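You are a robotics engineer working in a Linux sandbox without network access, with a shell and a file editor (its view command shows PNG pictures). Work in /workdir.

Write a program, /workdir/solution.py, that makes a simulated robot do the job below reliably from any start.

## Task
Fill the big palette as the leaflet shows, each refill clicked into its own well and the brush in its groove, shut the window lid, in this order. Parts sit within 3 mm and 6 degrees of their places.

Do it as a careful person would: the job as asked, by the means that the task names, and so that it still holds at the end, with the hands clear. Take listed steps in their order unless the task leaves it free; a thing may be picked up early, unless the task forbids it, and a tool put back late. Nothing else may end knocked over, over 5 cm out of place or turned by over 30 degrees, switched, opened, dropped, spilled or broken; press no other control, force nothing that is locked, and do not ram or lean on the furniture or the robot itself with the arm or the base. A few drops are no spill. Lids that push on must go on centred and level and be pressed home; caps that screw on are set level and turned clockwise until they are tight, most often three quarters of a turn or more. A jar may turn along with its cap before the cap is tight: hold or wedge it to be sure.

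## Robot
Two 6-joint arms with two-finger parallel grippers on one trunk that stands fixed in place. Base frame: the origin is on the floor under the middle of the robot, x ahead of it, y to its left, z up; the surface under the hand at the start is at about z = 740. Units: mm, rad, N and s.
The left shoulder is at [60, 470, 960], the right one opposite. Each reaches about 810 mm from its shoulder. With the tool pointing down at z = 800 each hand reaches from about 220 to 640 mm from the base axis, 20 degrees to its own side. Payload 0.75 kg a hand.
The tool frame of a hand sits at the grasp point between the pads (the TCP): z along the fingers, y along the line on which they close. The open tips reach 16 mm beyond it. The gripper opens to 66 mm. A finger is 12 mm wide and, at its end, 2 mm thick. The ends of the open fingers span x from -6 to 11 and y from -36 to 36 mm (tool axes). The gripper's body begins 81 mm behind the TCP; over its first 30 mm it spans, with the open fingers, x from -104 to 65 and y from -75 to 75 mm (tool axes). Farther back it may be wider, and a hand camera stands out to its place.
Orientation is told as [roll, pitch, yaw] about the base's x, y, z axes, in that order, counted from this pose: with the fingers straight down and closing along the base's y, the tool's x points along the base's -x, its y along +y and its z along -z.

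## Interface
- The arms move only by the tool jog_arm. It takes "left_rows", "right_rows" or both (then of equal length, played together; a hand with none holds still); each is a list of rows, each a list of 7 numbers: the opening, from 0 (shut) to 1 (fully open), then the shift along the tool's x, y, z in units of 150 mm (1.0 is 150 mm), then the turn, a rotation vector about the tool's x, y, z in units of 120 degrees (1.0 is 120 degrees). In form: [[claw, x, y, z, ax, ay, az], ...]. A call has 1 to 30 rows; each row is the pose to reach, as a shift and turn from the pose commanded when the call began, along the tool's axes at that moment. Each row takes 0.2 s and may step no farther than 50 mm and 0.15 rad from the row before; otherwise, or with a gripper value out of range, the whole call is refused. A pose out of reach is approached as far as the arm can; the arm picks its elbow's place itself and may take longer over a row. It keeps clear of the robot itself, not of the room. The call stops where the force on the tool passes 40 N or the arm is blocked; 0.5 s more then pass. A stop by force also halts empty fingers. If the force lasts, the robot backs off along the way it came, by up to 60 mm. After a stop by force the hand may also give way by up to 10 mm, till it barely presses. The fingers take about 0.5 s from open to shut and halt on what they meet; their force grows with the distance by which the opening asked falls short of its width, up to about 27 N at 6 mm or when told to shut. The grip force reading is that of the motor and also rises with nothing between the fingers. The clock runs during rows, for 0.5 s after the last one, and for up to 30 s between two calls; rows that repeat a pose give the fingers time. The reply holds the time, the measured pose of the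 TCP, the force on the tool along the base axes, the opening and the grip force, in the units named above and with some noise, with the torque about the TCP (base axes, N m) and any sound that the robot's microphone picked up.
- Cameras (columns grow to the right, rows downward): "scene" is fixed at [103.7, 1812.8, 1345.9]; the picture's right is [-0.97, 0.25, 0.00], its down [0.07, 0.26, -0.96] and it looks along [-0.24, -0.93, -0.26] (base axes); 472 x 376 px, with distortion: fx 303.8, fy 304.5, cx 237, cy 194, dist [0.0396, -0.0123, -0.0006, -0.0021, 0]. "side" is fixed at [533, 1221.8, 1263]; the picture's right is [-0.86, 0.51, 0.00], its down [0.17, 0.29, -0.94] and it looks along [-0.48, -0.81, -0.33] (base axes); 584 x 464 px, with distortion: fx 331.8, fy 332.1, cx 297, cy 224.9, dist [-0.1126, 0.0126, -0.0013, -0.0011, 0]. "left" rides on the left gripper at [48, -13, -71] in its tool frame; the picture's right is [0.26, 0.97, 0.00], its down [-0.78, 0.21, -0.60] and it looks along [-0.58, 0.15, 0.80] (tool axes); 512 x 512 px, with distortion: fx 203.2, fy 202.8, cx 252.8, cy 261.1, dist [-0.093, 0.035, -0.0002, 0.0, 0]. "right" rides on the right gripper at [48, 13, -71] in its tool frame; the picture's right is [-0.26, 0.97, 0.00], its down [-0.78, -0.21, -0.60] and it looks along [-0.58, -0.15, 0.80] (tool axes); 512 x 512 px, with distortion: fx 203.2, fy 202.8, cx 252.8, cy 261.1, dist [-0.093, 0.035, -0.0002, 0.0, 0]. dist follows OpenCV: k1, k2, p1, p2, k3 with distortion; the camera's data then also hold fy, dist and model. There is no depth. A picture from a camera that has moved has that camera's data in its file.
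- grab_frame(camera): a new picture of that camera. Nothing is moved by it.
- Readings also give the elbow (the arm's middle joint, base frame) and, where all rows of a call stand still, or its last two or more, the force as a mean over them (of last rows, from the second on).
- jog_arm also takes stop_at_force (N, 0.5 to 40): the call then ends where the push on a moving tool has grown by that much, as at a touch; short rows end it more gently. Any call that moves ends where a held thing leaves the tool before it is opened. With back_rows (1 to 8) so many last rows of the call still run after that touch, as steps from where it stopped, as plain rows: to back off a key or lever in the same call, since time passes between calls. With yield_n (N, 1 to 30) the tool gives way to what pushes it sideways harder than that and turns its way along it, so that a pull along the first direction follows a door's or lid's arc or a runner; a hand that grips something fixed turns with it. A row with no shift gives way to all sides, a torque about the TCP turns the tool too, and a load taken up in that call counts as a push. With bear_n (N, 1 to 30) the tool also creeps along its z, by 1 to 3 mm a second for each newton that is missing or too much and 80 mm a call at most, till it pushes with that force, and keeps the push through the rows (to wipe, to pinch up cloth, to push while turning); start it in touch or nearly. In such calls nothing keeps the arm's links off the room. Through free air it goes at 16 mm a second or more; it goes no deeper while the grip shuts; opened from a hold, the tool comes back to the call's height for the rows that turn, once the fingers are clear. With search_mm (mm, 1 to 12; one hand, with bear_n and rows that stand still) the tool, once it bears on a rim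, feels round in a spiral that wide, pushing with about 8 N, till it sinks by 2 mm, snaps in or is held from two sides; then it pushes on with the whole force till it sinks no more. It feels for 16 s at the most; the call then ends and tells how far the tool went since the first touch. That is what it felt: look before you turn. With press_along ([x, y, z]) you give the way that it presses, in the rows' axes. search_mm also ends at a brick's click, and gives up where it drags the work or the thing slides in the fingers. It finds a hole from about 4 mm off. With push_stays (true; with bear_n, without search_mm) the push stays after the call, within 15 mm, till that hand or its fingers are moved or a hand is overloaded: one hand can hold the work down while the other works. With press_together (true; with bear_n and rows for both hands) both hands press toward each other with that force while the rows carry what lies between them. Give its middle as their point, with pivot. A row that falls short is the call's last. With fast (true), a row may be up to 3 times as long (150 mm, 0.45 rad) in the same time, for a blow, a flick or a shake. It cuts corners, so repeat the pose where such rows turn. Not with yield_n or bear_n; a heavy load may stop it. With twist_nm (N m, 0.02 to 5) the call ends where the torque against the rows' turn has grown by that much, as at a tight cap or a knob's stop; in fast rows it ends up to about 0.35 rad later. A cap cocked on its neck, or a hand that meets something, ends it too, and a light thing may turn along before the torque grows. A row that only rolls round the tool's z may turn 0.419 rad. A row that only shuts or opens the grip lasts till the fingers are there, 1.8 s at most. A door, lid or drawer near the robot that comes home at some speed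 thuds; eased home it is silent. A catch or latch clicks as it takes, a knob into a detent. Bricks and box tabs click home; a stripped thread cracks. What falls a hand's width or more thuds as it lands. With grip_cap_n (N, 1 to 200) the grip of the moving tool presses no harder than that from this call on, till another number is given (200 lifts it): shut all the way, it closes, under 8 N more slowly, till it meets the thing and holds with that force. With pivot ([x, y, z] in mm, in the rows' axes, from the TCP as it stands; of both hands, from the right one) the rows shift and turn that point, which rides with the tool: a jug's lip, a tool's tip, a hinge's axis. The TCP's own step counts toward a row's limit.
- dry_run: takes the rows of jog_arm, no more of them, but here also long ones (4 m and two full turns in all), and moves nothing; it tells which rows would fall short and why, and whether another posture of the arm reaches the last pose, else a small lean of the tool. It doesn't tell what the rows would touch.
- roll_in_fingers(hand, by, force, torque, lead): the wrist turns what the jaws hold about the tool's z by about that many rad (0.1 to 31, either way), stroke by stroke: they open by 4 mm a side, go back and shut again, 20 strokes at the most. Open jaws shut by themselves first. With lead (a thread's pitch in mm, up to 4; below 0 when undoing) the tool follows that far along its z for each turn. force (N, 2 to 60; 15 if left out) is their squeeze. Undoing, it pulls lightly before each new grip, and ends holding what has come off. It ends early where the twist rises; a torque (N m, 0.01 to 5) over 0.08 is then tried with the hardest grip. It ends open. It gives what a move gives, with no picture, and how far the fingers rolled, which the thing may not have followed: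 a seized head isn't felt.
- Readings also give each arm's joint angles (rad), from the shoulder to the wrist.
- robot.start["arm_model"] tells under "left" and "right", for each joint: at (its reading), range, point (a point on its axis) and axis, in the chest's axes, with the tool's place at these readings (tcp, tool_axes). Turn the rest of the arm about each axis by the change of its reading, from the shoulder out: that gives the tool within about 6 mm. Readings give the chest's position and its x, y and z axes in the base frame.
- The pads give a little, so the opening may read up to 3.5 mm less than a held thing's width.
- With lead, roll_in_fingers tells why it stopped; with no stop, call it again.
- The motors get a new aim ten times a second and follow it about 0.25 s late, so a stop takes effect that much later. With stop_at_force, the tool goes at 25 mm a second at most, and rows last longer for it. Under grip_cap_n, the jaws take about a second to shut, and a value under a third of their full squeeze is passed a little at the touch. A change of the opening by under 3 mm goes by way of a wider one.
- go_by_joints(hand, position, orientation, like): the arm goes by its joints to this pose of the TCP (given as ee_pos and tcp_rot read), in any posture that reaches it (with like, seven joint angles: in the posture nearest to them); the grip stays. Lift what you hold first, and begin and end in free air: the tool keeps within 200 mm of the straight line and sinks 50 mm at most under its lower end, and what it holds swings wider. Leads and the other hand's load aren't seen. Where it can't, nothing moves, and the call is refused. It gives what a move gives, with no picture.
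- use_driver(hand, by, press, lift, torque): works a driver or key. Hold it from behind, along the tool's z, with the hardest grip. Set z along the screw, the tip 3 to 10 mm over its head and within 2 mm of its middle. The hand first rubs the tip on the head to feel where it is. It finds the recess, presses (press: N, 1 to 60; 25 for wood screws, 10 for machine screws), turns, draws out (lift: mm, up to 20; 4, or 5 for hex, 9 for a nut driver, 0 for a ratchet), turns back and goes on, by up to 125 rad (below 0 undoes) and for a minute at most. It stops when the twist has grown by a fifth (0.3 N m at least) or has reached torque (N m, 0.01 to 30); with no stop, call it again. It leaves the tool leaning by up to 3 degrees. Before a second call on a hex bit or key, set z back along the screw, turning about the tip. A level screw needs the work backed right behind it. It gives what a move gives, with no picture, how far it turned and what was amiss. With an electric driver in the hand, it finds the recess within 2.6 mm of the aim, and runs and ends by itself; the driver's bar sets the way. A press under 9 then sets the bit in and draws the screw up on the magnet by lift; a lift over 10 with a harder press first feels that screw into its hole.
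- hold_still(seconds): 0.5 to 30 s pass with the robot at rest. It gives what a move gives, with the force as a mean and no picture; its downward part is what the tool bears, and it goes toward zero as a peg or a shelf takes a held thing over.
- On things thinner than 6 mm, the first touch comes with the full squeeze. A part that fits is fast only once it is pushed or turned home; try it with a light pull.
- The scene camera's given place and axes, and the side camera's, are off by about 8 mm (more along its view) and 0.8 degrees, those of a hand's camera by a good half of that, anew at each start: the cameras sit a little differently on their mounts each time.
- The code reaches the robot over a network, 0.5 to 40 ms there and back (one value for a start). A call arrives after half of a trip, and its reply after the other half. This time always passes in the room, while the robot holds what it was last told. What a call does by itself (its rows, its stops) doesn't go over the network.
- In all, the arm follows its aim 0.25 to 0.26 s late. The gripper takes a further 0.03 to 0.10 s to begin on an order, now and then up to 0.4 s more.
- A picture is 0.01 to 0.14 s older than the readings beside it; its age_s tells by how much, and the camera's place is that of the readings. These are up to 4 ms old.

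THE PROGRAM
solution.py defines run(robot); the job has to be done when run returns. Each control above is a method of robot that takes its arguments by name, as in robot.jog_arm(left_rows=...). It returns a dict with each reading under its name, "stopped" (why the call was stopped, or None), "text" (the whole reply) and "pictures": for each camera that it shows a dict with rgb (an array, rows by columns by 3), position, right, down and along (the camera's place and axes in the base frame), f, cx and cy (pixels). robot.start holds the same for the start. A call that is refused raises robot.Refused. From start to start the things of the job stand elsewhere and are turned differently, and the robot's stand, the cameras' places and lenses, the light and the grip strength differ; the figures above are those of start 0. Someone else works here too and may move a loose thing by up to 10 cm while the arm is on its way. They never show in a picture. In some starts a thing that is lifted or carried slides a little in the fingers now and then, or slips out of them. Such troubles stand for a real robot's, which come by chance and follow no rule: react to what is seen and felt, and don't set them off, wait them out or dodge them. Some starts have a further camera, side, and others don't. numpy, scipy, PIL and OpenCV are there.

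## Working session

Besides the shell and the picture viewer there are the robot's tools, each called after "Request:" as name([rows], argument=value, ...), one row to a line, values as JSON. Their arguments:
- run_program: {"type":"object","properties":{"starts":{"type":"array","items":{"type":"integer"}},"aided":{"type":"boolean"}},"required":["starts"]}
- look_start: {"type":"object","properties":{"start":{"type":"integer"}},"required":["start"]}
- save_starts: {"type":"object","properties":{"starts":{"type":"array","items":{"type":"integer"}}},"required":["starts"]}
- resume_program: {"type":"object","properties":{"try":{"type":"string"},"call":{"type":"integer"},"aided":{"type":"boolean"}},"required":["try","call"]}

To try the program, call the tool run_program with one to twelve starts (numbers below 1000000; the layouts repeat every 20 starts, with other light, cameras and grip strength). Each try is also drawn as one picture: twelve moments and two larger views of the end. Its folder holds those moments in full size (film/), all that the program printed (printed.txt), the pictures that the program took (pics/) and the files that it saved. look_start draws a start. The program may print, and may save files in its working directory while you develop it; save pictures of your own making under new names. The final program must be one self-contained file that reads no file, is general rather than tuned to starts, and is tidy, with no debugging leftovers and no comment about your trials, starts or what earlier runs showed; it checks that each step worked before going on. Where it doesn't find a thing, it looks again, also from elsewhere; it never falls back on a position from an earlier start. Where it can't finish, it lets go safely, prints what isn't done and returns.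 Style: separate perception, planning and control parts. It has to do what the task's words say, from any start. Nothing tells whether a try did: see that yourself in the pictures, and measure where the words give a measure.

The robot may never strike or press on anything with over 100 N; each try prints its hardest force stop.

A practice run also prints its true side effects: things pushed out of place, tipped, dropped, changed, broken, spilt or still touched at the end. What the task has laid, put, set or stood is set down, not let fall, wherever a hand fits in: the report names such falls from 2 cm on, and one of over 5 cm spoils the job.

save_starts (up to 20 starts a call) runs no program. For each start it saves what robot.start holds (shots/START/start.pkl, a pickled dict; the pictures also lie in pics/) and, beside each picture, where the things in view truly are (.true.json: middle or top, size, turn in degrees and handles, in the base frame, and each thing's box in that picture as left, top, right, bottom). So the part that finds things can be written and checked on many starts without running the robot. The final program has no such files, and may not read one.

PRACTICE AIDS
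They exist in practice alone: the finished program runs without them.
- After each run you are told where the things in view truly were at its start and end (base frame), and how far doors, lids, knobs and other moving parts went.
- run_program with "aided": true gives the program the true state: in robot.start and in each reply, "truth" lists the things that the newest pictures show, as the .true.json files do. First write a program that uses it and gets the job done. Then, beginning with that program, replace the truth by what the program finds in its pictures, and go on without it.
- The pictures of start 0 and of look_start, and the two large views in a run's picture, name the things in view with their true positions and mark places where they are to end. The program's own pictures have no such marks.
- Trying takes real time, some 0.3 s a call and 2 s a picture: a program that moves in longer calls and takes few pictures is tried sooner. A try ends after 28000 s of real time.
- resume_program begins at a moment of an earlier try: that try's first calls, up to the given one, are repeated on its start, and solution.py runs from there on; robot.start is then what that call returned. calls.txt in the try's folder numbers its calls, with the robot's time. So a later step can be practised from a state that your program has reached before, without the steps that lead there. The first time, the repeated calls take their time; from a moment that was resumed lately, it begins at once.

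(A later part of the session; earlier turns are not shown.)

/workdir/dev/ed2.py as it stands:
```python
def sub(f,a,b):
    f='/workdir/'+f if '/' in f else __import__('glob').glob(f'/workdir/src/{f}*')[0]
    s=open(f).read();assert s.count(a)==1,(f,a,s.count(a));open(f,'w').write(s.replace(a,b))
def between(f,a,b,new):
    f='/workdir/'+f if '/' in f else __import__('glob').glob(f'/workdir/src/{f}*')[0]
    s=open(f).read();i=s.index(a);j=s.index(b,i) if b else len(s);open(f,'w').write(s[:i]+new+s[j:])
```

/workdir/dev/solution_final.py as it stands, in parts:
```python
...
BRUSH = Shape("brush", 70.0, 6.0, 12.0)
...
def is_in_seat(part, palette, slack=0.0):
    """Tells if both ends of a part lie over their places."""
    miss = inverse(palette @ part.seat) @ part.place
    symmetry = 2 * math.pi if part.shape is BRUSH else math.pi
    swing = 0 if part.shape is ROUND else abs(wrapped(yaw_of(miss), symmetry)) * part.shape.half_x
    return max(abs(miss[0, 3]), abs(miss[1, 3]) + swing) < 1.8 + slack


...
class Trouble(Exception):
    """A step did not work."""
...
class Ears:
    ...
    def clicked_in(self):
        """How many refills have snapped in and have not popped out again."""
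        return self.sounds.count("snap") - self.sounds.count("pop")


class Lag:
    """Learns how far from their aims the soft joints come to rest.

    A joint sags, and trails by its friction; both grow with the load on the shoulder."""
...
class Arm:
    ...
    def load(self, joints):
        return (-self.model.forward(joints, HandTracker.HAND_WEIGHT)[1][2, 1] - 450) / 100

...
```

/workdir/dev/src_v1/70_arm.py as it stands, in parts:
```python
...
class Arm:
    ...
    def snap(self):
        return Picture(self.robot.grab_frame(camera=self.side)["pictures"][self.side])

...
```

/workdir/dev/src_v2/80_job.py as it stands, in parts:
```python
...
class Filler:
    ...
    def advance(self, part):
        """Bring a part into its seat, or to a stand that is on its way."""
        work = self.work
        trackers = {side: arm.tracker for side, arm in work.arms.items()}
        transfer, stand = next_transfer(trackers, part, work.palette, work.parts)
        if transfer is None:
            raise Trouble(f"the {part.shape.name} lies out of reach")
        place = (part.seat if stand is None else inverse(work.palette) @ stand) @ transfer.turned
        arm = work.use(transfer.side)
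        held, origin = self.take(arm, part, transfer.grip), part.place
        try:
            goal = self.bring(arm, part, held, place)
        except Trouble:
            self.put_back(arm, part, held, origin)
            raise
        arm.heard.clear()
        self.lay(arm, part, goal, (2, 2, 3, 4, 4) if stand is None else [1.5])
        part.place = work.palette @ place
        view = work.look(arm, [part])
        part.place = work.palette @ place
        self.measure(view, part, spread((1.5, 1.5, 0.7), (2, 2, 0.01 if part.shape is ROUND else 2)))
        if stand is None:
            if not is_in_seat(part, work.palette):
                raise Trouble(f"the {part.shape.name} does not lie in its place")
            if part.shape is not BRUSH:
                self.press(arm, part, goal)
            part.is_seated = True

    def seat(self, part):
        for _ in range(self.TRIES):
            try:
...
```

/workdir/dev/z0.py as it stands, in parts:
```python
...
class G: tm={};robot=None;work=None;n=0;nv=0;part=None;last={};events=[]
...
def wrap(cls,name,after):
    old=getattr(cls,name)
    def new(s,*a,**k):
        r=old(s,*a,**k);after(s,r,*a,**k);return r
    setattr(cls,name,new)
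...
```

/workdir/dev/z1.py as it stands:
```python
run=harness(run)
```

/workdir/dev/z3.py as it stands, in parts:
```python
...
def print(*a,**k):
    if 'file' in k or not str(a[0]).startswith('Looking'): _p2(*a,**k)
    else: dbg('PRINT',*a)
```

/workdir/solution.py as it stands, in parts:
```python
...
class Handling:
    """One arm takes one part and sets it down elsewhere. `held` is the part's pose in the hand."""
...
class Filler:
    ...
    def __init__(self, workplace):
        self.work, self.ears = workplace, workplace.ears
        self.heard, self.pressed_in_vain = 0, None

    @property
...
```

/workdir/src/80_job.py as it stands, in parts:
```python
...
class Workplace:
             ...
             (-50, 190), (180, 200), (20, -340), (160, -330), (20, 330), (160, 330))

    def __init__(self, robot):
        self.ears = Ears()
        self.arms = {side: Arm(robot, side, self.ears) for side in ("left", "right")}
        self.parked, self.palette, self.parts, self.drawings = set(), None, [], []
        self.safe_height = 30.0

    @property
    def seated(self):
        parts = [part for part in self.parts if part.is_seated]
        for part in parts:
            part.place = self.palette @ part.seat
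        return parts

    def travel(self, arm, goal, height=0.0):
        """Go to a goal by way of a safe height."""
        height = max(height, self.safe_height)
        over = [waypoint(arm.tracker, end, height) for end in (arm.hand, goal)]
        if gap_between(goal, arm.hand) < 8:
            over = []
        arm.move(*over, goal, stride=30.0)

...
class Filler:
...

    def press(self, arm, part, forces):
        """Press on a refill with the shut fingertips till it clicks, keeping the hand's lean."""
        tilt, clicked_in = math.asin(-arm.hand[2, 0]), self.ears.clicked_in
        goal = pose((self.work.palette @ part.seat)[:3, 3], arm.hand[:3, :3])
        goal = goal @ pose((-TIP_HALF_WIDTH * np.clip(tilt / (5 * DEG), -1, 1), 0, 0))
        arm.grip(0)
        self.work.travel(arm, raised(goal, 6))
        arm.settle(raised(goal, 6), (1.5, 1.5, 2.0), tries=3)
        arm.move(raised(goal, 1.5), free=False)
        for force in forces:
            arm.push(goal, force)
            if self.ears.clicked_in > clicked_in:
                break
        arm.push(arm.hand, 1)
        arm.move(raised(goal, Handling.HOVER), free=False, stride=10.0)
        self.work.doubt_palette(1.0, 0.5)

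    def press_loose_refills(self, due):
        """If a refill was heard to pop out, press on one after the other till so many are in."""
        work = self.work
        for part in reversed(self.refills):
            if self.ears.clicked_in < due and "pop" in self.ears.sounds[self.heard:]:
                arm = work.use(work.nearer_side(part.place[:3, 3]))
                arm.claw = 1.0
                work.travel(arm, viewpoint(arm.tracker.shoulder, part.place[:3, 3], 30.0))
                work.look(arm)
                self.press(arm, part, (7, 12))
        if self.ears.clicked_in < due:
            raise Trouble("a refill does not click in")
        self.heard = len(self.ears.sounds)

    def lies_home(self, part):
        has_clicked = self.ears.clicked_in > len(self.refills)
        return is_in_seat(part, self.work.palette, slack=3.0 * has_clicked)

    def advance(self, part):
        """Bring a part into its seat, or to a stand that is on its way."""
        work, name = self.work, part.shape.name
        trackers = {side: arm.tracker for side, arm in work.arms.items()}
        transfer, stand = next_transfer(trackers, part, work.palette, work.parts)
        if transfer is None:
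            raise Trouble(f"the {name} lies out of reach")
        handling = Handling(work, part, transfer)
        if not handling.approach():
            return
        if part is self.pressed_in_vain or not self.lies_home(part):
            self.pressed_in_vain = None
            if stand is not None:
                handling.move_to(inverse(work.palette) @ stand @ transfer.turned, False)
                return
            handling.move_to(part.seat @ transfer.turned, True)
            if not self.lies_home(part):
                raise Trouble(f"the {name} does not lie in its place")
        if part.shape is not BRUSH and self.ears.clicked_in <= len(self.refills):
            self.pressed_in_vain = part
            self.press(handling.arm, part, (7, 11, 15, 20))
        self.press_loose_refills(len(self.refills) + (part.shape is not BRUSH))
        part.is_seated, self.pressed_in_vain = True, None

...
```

```bash
cd /workdir && awk '/PLAN gold/{f=1} /PLAN copper/{if(f){print;exit}} f' runs/025_start65/dbg.txt | grep -v settle | cut -c1-170 | tail -22; grep -E "heard|PRINT" runs/025_start65/dbg.txt | cut -c1-70 | tr '\n' ';' ; echo; cd dev; cat > t1.py <<'E'
import pickle,collections,json,glob,numpy as np
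names='pearl gold copper rose lilac bronze ivory peach cherry plum navy moss charcoal'.split()
L=pickle.load(open('/workdir/runs/025_start65/log.pkl','rb'))
n=0;last=None
for l in L:
    if l[0]=='call':
        n+=1
        for t in l[3].get('truth',[]):
            if t['name'].startswith('gold'):
                s=(t['centre'][2],t['tilt'],t['foot_top_z'],t['yaw'])
                if s!=last: print(n,l[3]['t'],t['centre'],s,l[3].get('heard'));last=s
E
python3 t1.py | tail -14
```

```text
77 112   part 58 58 [-0.3  0.   1.3  0.   0.   0.3] at [-20.  165.2   8.3] T [-20. 165.   7.] -90.0 0 lean 0
81 117   grip 0 48.3
84 120   grip 57.2 57.5
86 122 PRINT DROP u=0.63 [-33.4  84.6  19.1] T [-33.  84.  14.] -90.0 0
87 123   grip 55.2 55.3
88 124 PRINT Looking again: dropped.
92 135  look#13 look_over r [ 18.8  -6.2 112.9] 538 582 [-0.3  0.1 -0.2  0.  -0.  -0.1] [357.0, -60.0, 754.0]
92 135 PLAN gold left tilt -20 yaw 93 cost 3.4 
96 146  look#14 approach l [-34.9  84.7  27.7] 258 315 [ 0.3 -0.1 -0.4  0.1 -0.1 -0.1] [357.0, -60.0, 754.0]
96 146   part 58 58 [-0.1 -2.7  7.1  0.   0.  -0.2] at [-33.4  83.7  14.1] T [-33.  84.  14.] -90.0 0 lean 0
99 150   grip 0 48.3
103 153  look#15 bring l [-36.9  51.3  11.4] 256 296 [-0.1 -0.2 -0.2 -0.1 -0.1  0. ] [357.0, -60.0, 754.0]
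103 153   part 44 44 [-0.1  0.4 -0.4  0.6 -0.2  0.2] at [-37.   53.1  13.8] T [-37.  53.  14.] -90.0 0 lean 1
103 153   held [-0.9  0.1 -2.9] 48.3
108 158   push 2 [0.3 0.1 0.9] F [-0.6, -1.0, 2.7] T [-36.  53.   7.] -90.0 0
110 160   grip 55.2 55.2
112 161  look#16 move_to l [-36.8  50.7  27.5] 292 324 [-0.5 -0.1 -0.3 -0.  -0.   0. ] [357.0, -60.0, 754.0]
112 161   part 58 58 [-0.3  0.2  0.8  0.9  0.4  0.2] at [-36.2  52.3   6.3] T [-36.  52.   7.] -90.0 0 lean 1
113 164   grip 0 0.4
117 168    heard snap push
117 168   push 7 [-0.   1.3  0.9] F [2.4, -3.8, 7.2] T [-36.  52.   6.] -90.0 1
119 170 PLAN copper left tilt -20 yaw 92 cost 2.1 
25 42 PRINT DROP u=0.15 [ 52.2 209.3  22.2] T [ 53. 208.   0.] -90.0 0;27 45 PRINT Looking again: dropped.;73 107    heard snap push;86 122 PRINT DROP u=0.63 [-33.4  84.6  19.1] T [-33.  84.  14.] -90.0 ;88 124 PRINT Looking again: dropped.;117 168    heard snap push;131 185 PRINT DROP u=0.68 [12.1 69.9 22.4] T [14. 70.  9.] -90.0 0;131 185 PRINT MISLED;133 188 PRINT Looking again: dropped.;147 213    heard pop follow;149 215 PRINT Looking again: the highlighter is not between the finger;168 240    heard snap push;184 266 PRINT DROP u=0.57 [37.5 48.2 21.3] T [35.8 47.4  9. ] -88.0 0;184 266 PRINT MISLED;186 269 PRINT Looking again: dropped.;218 322    heard snap push;238 352 PRINT DROP u=0.51 [-23.9  77.8  21.4] T [-24.7  75.5  14. ] -9;240 355 PRINT Looking again: dropped.;261 388    heard snap push;282 419 PRINT DROP u=0.53 [10.8 21.4 21. ] T [11.4 21.8 11. ] -88.0 6;284 422 PRINT Looking again: dropped.;311 462    heard snap follow;324 478 PRINT DROP u=0.59 [ 54.5 -18.3  23.7] T [ 48.6 -24.8   9. ] 10;324 478 PRINT MISLED;326 480 PRINT Looking again: dropped.;359 539    heard snap push;371 555 PRINT DROP u=0.62 [65.5 -7.9 21.6] T [58.9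 -4.   9. ] 74.0 0;371 555 PRINT MISLED;373 558 PRINT Looking again: dropped.;417 632    heard snap push;430 648 PRINT DROP u=0.05 [ 132.4 -200.5   22.5] T [ 132.6 -197.3    4;430 648 PRINT MISLED;432 650 PRINT Looking again: dropped.;467 698    heard snap push;479 713 PRINT DROP u=0.75 [ 34.1 -28.   24.2] T [ 34.5 -27.6   9. ] 80;481 716 PRINT Looking again: dropped.;509 751    heard snap push;523 769 PRINT DROP u=0.94 [ 49.4 -29.6  21.9] T [ 43.5 -30.7   8. ] 65;525 772 PRINT Looking again: dropped.;547 808    heard snap push;548 809    heard pop push;555 816    heard snap push;570 840 PRINT DROP u=0.64 [ 85.1 -87.8  23.3] T [ 81.5 -88.4   8. ] 10;572 842 PRINT Looking again: dropped.;600 901    heard snap push;612 918 PRINT DROP u=0.62 [  44.  -110.4   22.2] T [  45.  -115.8    6;612 918 PRINT MISLED;614 921 PRINT Looking again: dropped.;652 985    heard snap push;665 1003 PRINT DROP u=0.65 [ 27.1 -77.3  24.6] T [ 13.1 -84.4  13. ] -;667 1006 PRINT Looking again: dropped.;698 1044 PRINT Looking again: the brush does not lie in its place.;729 1085 PRINT Done: the refills and the brush are in place, and the l;
90 157.5 [319.0, -7.0, 759.0] (759.0, 0, [754.0, 763.0], -90.0) None
91 158.4 [319.0, -7.0, 759.0] (759.0, 1, [754.0, 763.0], -90.0) None
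92 159.5 [319.0, -8.0, 759.0] (759.0, 0, [755.0, 763.0], -90.0) None
98 167.7 [319.0, -8.0, 758.0] (758.0, 1, [753.0, 762.0], -90.0) snap
99 168.8 [319.0, -8.0, 758.0] (758.0, 0, [754.0, 762.0], -90.0) None
123 212.9 [316.0, -9.0, 759.0] (759.0, 2, [754.0, 764.0], -90.0) pop
124 214.1 [315.0, -9.0, 759.0] (759.0, 0, [755.0, 763.0], -89.0) None
129 227.6 [315.0, -9.0, 759.0] (759.0, 4, [753.0, 765.0], -89.0) None
131 230.1 [315.0, -9.0, 759.0] (759.0, 0, [755.0, 763.0], -89.0) None
132 231.2 [315.0, -9.0, 759.0] (759.0, 0, [755.0, 763.0], -90.0) None
141 240.4 [315.0, -10.0, 759.0] (759.0, 0, [755.0, 763.0], -89.0) snap
200 351.1 [314.0, -11.0, 759.0] (759.0, 0, [755.0, 763.0], -90.0) None
212 379.3 [314.0, -11.0, 759.0] (759.0, 0, [755.0, 763.0], -89.0) None
545 977.3 [316.0, -10.0, 759.0] (759.0, 0, [755.0, 763.0], -88.0) None
```

```bash
cd /workdir/dev; cat > t1.py <<'E'
import pickle,collections,json,glob,numpy as np
ctx=collections.Counter();odd=[]
for p in sorted(glob.glob('/workdir/runs/0[1234]*/log.pkl')):
    try: L=[l for l in pickle.load(open(p,'rb')) if l[0]=='call']
    except Exception as e: continue
    if not L or 'truth' not in L[0][3]: continue
    run=p.split('/')[-2];st={};cnt=0;prev=0;hist=[]
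    for n,l in enumerate(L):
        h=l[3].get('heard');cnt+=(h=='snap')-(h=='pop')
        for t in l[3].get('truth',[]):
            if 'refill' in t['name'] and 'palette' not in t['name']: st[t['name'].split()[0]]=t
        side='left' if 'left_rows' in l[2] else 'right'
        hist.append((cnt,sum(t['centre'][2]==758 and t['tilt']<=1 for t in st.values()),h,l[3][side+'_grip_width']))
        if h in('snap','pop'): ctx[h,'tips' if hist[-1][3]<3 else 'held']+=1
    d=[a-b for a,b,_,_ in hist]
    for n in range(len(d)-25):
        if all(x>0 for x in d[n:n+25]): odd.append((run,n,hist[max(n-2,0):n+3]));break
print(ctx)
for o in odd: print(o)
E
python3 t1.py; grep -h "heard" ../runs/0[234]*/dbg.txt | awk '{print $4,$5,$6,$7}' | sort | uniq -c; grep -h -B3 -A1 "heard pop" ../runs/0[34]*/dbg.txt ../runs/02[6-9]*/dbg.txt | grep -v settle | cut -c1-120 | head -50
```

```text
Counter({('snap', 'tips'): 435, ('snap', 'held'): 78, ('pop', 'held'): 29})
     34 click follow  
      8 pop follow  
      7 pop grip  
     19 pop push  
     59 snap follow  
      8 snap grip  
    598 snap push  
567 850   push 2 [ 0.3 -0.8  0.7] F [5.1, 2.6, -1.4] T [ 46. -62.   7.] 100.0 1
568 851    heard snap push
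568 851   push 2 [ 0.  -1.  -0.3] F [4.9, 2.7, 2.9] T [ 46. -62.   6.] 99.0 0
569 852    heard pop push
570 853   grip 32.0 32.4
--
54 92    heard snap push
54 92   push 2 [0.2 0.3 0.5] F [0.3, -0.2, 5.2] T [-36.  52.   6.] -90.0 1
55 93    heard pop push
56 95   grip 55.2 55.0
--
123 186   push 2 [-0.1  0.8  0.6] F [-3.8, 7.8, 3.2] T [-36. -17.   6.] -90.0 1
124 187    heard snap push
124 187   push 2 [-0.   0.8  0.6] F [-3.8, 9.6, 6.2] T [-36. -17.   6.] -90.0 1
125 188    heard pop push
126 189    heard snap grip
--
149 226    heard snap push
149 226   push 2 [-0.1 -0.   1.4] F [-2.6, 0.0, 2.4] T [-36. -52.   6.] -90.0 0
150 227    heard pop push
151 229   grip 55.2 55.1
--
134 192    heard snap push
134 192   push 2 [0.1 0.5 1. ] F [1.6, -4.0, 1.4]
135 193    heard pop push
136 195   grip 55.2 54.8
--
326 443   push 3 [-0.2 -1.  -0.2] F [-2.0, -2.1, 6.9]
327 444    heard snap push
327 444   push 4 [-0.2 -1.  -0.2] F [-3.4, -5.2, 7.7]
328 445    heard pop push
329 446    heard snap grip
--
153 217   push 2 [-0.2  0.5  1.6] F [-5.9, 8.8, 5.5]
154 218    heard snap push
155 219    heard pop grip
155 219   grip 55.2 55.1
--
376 530   push 2 [-0.1 -0.9  0.7] F [0.9, -0.2, 1.0]
377 531    heard snap push
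377 531   push 3 [-0.3 -1.2 -0.4] F [-1.3, -0.4, 5.9]
378 532    heard pop push
379 533    heard snap grip
--
197 294   push 3 [-0.3 -1.   1.6] F [-4.0, -0.6, 5.3]
198 295    heard snap push
198 295   push 4 [-0.3 -0.8  1. ] F [-2.9, -0.1, 6.0]
199 296    heard pop push
200 297   grip 55.2 55.4
```

```bash
cd /workdir/dev; grep -h -A1 "heard snap push" ../runs/0[34]*/dbg.txt ../runs/02[6-9]*/dbg.txt | awk '$3=="push"{print $4}' | sort -n | uniq -c | tr '\n' ';'; cat > e_press.py <<'E'
from ed2 import *
sub('70','''        return self.sounds.count("snap") - self.sounds.count("pop")
''','''        return self.sounds.count("snap") - self.sounds.count("pop")

    def count_at_most(self, refills):
        """More snaps than there are refills mean that a pop went unheard."""
        self.sounds += ["pop"] * (self.clicked_in - refills)
''')
sub('80','''        if part.shape is not BRUSH and self.ears.clicked_in <= len(self.refills):
            self.pressed_in_vain = part
            self.press(handling.arm, part, (7, 11, 15, 20))
        self.press_loose_refills(len(self.refills) + (part.shape is not BRUSH))
''','''        if part.shape is not BRUSH:
            # One that snapped in while it was held is pressed too: the fingers may have lifted it.
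            self.pressed_in_vain = part
            self.press(handling.arm, part, (7, 11) if self.has_clicked else (7, 11, 15, 20))
        self.press_loose_refills(len(self.refills) + (part.shape is not BRUSH))
''')
sub('80','''    def lies_home(self, part):
        has_clicked = self.ears.clicked_in > len(self.refills)
        return is_in_seat(part, self.work.palette, slack=3.0 * has_clicked)
''','''    def lies_home(self, part):
        return is_in_seat(part, self.work.palette, slack=3.0 * self.has_clicked)
''')
sub('80','''    def press(self, arm, part, forces):
''','''    @property
    def has_clicked(self):
        """Tells if the refill that is being put in has been heard to snap."""
        return self.ears.clicked_in > len(self.refills)

    def press(self, arm, part, forces):
''')
sub('80','''            raise Trouble("a refill does not click in")
''','''            raise Trouble("a refill does not click in")
        self.ears.count_at_most(due)
''')
E
python3 e_press.py; cd ..; grep -n "def press_loose_refills" -A16 src/80_job.py; cat src/*.py | awk 'length>100'
```

```text
     14 2;      7 3;      3 4;    220 7;340:    def press_loose_refills(self, due):
341-        """If a refill was heard to pop out, press on one after the other till so many are in."""
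342-        work = self.work
343-        for part in reversed(self.refills):
344-            if self.ears.clicked_in < due and "pop" in self.ears.sounds[self.heard:]:
345-                arm = work.use(work.nearer_side(part.place[:3, 3]))
346-                arm.claw = 1.0
347-                work.travel(arm, viewpoint(arm.tracker.shoulder, part.place[:3, 3], 30.0))
348-                work.look(arm)
349-                self.press(arm, part, (7, 12))
350-        if self.ears.clicked_in < due:
351-            raise Trouble("a refill does not click in")
352-        self.ears.count_at_most(due)
353-        self.heard = len(self.ears.sounds)
354-
355-    def lies_home(self, part):
356-        return is_in_seat(part, self.work.palette, slack=3.0 * self.has_clicked)
```

```bash
cd /workdir/dev; cat > e_press2.py <<'E'
from ed2 import *
sub('80','''        self.ears.count_at_most(due)
''','''        self.put_in = max(self.put_in, due)
        self.ears.count_at_most(self.put_in)
''')
sub('80','''        self.heard, self.pressed_in_vain = 0, None
''','''        self.heard, self.put_in, self.pressed_in_vain = 0, 0, None
''')
E
python3 e_press2.py; cat > z7.py <<'E'


_lay=Handling.lay;G.faked=set()
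def _fake(s,goal,into):
    c=s.work.ears.clicked_in;_lay(s,goal,into);n=getattr(s.part,'name','')
    if into and n in('gold','lilac','peach','charcoal') and s.work.ears.clicked_in==c and n not in G.faked:
        G.faked.add(n);s.work.ears.sounds.append('snap');print('FAKE snap',n)
Handling.lay=_fake
_lis2=lies_in_seat;G.flag=set()
def lies_in_seat(v,p,pal):
    r=_lis2(v,p,pal)
    if p.name in('copper','plum') and p.name not in G.flag: G.flag.add(p.name);print('FAKE unseated',p.name);return False
    return r
wrap(LidCloser,'shut',lambda s,r:print('count',s.work.ears.clicked_in))
E
cd ..; cat src/*.py dev/z0.py dev/z7.py dev/z1.py > solution.py
```

```text
(no output)
```

Request:
run_program(starts=[815,877], aided=true)

```text
start 815: the program ran to its end; ended at 727 s after 503 calls; force stops 0; side effects: none; picture: runs/042_start815/film.png
truly, at the start (base frame, mm): pink eye brush middle [375.0, -430.0, 761.0], turned 0.0 degrees; pearl highlighter refill middle [375.0, 72.0, 759.0], turned -90.0 degrees; gold highlighter refill middle [285.0, 5.0, 759.0], turned -90.0 degrees; copper highlighter refill middle [465.0, 72.0, 759.0], turned -90.0 degrees; rose highlighter refill middle [465.0, 5.0, 759.0], turned -90.0 degrees; lilac highlighter refill middle [285.0, 72.0, 759.0], turned -90.0 degrees; bronze highlighter refill middle [375.0, 5.0, 759.0], turned -90.0 degrees; ivory eyeshadow refill middle [375.0, -372.0, 759.0], turned 90.0 degrees; peach eyeshadow refill middle [409.0, -312.0, 759.0], turned 90.0 degrees; cherry eyeshadow refill middle [443.0, -372.0, 759.0], turned 90.0 degrees; plum eyeshadow refill middle [273.0, -312.0, 759.0], turned 90.0 degrees; navy eyeshadow refill middle [307.0, -372.0, 759.0], turned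 90.0 degrees; moss eyeshadow refill middle [477.0, -312.0, 759.0], turned 90.0 degrees; charcoal eyeshadow refill middle [341.0, -312.0, 759.0], turned 90.0 degrees; window lid middle [445.0, -160.0, 750.0], turned to 180.0 degrees (shut 0.0, open 180.0); white wash cloth middle [505.0, -592.0, 759.0]
truly, at the end (base frame, mm): pink eye brush middle [316.0, -161.0, 758.0], turned -89.0 degrees; pearl highlighter refill middle [268.0, -74.0, 758.0], turned -90.0 degrees; gold highlighter refill middle [268.0, -109.0, 758.0], turned -90.0 degrees; copper highlighter refill middle [268.0, -144.0, 758.0], turned -90.0 degrees; rose highlighter refill middle [268.0, -178.0, 758.0], turned -90.0 degrees; lilac highlighter refill middle [269.0, -213.0, 758.0], turned -90.0 degrees; bronze highlighter refill middle [269.0, -248.0, 758.0], turned -89.0 degrees; ivory eyeshadow refill middle [350.0, -69.0, 758.0], turned 91.0 degrees; peach eyeshadow refill middle [350.0, -99.0, 758.0], turned 89.0 degrees; cherry eyeshadow refill middle [351.0, -130.0, 758.0], turned 91.0 degrees; plum eyeshadow refill middle [351.0, -160.0, 758.0], turned 90.0 degrees; navy eyeshadow refill middle [351.0, -191.0, 758.0], turned 91.0 degrees; moss eyeshadow refill middle [351.0, -222.0, 758.0], turned 90.0 degrees; charcoal eyeshadow refill middle [351.0, -252.0, 758.0], turned 90.0 degrees; window lid middle [304.0, -161.0, 766.0], turned to -0.0 degrees (shut 0.0, open 180.0); white wash cloth middle [505.0, -592.0, 759.0]
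truly, parts that move: window lid turns from 0 (shut) to 180 (open) degrees: 180 at the start, -0 to 180 on the way, -0 at the end
FAKE snap gold
FAKE snap lilac
FAKE snap peach
FAKE snap charcoal
FAKE unseated copper
FAKE unseated plum
count 13
Done: the refills and the brush are in place, and the lid is shut.
calls 503 sim 727.2 real 651 cpu 81 {'grab_frame': 66, 'jog_arm': 493} []

start 877: the program ran to its end; ended at 765 s after 537 calls; force stops 0; side effects: none; picture: runs/042_start877/film.png
truly, at the start (base frame, mm): pink eye brush middle [475.0, -380.0, 761.0], turned 0.0 degrees; pearl highlighter refill middle [475.0, 122.0, 759.0], turned -90.0 degrees; gold highlighter refill middle [385.0, 55.0, 759.0], turned -90.0 degrees; copper highlighter refill middle [565.0, 122.0, 759.0], turned -90.0 degrees; rose highlighter refill middle [565.0, 55.0, 759.0], turned -90.0 degrees; lilac highlighter refill middle [385.0, 122.0, 759.0], turned -90.0 degrees; bronze highlighter refill middle [475.0, 55.0, 759.0], turned -90.0 degrees; ivory eyeshadow refill middle [475.0, -322.0, 759.0], turned 90.0 degrees; peach eyeshadow refill middle [509.0, -262.0, 759.0], turned 90.0 degrees; cherry eyeshadow refill middle [543.0, -322.0, 759.0], turned 90.0 degrees; plum eyeshadow refill middle [373.0, -262.0, 759.0], turned 90.0 degrees; navy eyeshadow refill middle [407.0, -322.0, 759.0], turned 90.0 degrees; moss eyeshadow refill middle [577.0, -262.0, 759.0], turned 90.0 degrees; charcoal eyeshadow refill middle [441.0, -262.0, 759.0], turned 90.0 degrees; window lid middle [545.0, -110.0, 750.0], turned to 180.0 degrees (shut 0.0, open 180.0); big refill palette middle [407.0, -110.0, 754.0], turned -90.0 degrees
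truly, at the end (base frame, mm): pink eye brush middle [414.0, -113.0, 758.0], turned -90.0 degrees; pearl highlighter refill middle [367.0, -25.0, 758.0], turned -90.0 degrees; gold highlighter refill middle [367.0, -60.0, 758.0], turned -90.0 degrees; copper highlighter refill middle [367.0, -95.0, 758.0], turned -90.0 degrees; rose highlighter refill middle [367.0, -129.0, 758.0], turned -90.0 degrees; lilac highlighter refill middle [367.0, -164.0, 758.0], turned -90.0 degrees; bronze highlighter refill middle [368.0, -199.0, 758.0], turned -90.0 degrees; ivory eyeshadow refill middle [450.0, -20.0, 758.0], turned 89.0 degrees; peach eyeshadow refill middle [450.0, -51.0, 758.0], turned 90.0 degrees; cherry eyeshadow refill middle [450.0, -81.0, 758.0], turned 102.0 degrees; plum eyeshadow refill middle [450.0, -112.0, 758.0], turned 90.0 degrees; navy eyeshadow refill middle [450.0, -142.0, 758.0], turned 90.0 degrees; moss eyeshadow refill middle [450.0, -173.0, 758.0], turned 90.0 degrees; charcoal eyeshadow refill middle [450.0, -204.0, 758.0], turned 90.0 degrees; window lid middle [403.0, -112.0, 766.0], turned to -0.0 degrees (shut 0.0, open 180.0); white wash cloth middle [605.0, -541.0, 759.0]
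truly, parts that move: window lid turns from 0 (shut) to 180 (open) degrees: 180 at the start, -0 to 180 on the way, -0 at the end
FAKE snap gold
FAKE snap peach
FAKE snap charcoal
FAKE unseated copper
FAKE unseated plum
count 13
Done: the refills and the brush are in place, and the lid is shut.
calls 537 sim 765.1 real 682 cpu 84 {'grab_frame': 71, 'jog_arm': 517} []
```

```bash
cd /workdir; cat src/*.py > solution.py; cd dev; cat > t1.py <<'E'
import pickle,collections,json,glob,numpy as np
R='ivory peach cherry plum navy moss charcoal'.split();ends=[]
for p in sorted(glob.glob('/workdir/runs/04[02]*/log.pkl')+glob.glob('/workdir/runs/029*/log.pkl')):
    L=[l for l in pickle.load(open(p,'rb')) if l[0]=='call']
    if 'truth' not in L[0][3]: continue
    H=collections.defaultdict(list)
    for n,l in enumerate(L):
        side='left' if 'left_rows' in l[2] else 'right'
        for t in l[3].get('truth',[]):
            k=t['name'].split()[0]
            if k in R: H[k].append((n,t['yaw'],t['centre'][2],t['tilt'],l[3][side+'_grip_width'],l[3].get('heard') or ''))
    for k,h in H.items():
        ends.append(h[-1][1]-90)
        if abs(h[-1][1]-90)>=4:
            print(p.split('/')[-2],k,' | '.join(f'{b[1]-a[1]:+.0f} z{a[2]-758:.0f}>{b[2]-758:.0f} t{b[3]} w{a[4]:.0f}>{b[4]:.0f}{b[5]}' for a,b in zip(h,h[1:]) if abs(b[1]-a[1])>=2))
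e=np.abs(ends);print(len(e),[(x,int((e>x).sum())) for x in(2,4,6,10)])
S=[]
for p in sorted(glob.glob('/workdir/runs/0[12]*/log.pkl')):
    try: L=[l for l in pickle.load(open(p,'rb')) if l[0]=='call']
    except: continue
    for a,b in zip(L,L[1:]):
        if b[3].get('heard')=='snap':
            A={t['name']:t for t in a[3].get('truth',[])}
            S+=[t['yaw'] for t in b[3].get('truth',[]) if t['name'].split()[0] in R and t['name'] in A and t['centre'][2]==758 and A[t['name']]['centre'][2]>758]
print('yaws of round refills as they snapped',sorted(set(int(round(s/15)*15) for s in S)))
E
python3 t1.py
```

```text
040_start200 ivory +5 z1>16 t3 w25>25 | -2 z0>0 t0 w30>66
040_start200 navy -3 z3>1 t0 w25>32
040_start219 plum +8 z1>1 t1 w40>25
040_start624 charcoal -2 z1>2 t4 w40>25
042_start877 cherry +9 z17>17 t1 w25>25 | +2 z2>1 t0 w25>32
77 [(2, 6), (4, 2), (6, 2), (10, 1)]
yaws of round refills as they snapped [-180, -165, -150, -90, 0, 15, 30, 45, 60, 75, 90, 105, 120, 135, 150, 165, 180]
```

```bash
cd /workdir && cat src/*.py > solution.py && awk 'length>100' solution.py | wc -l && python3 -c "import ast;ast.parse(open('solution.py').read())" && grep -c -i -E "truth|open\(|pickle|debug|FAKE" solution.py; md5sum solution.py; cp solution.py dev/solution_final.py
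```

```text
0
0
f172c40e6bde74d3f968c9719ae3b510  solution.py
```

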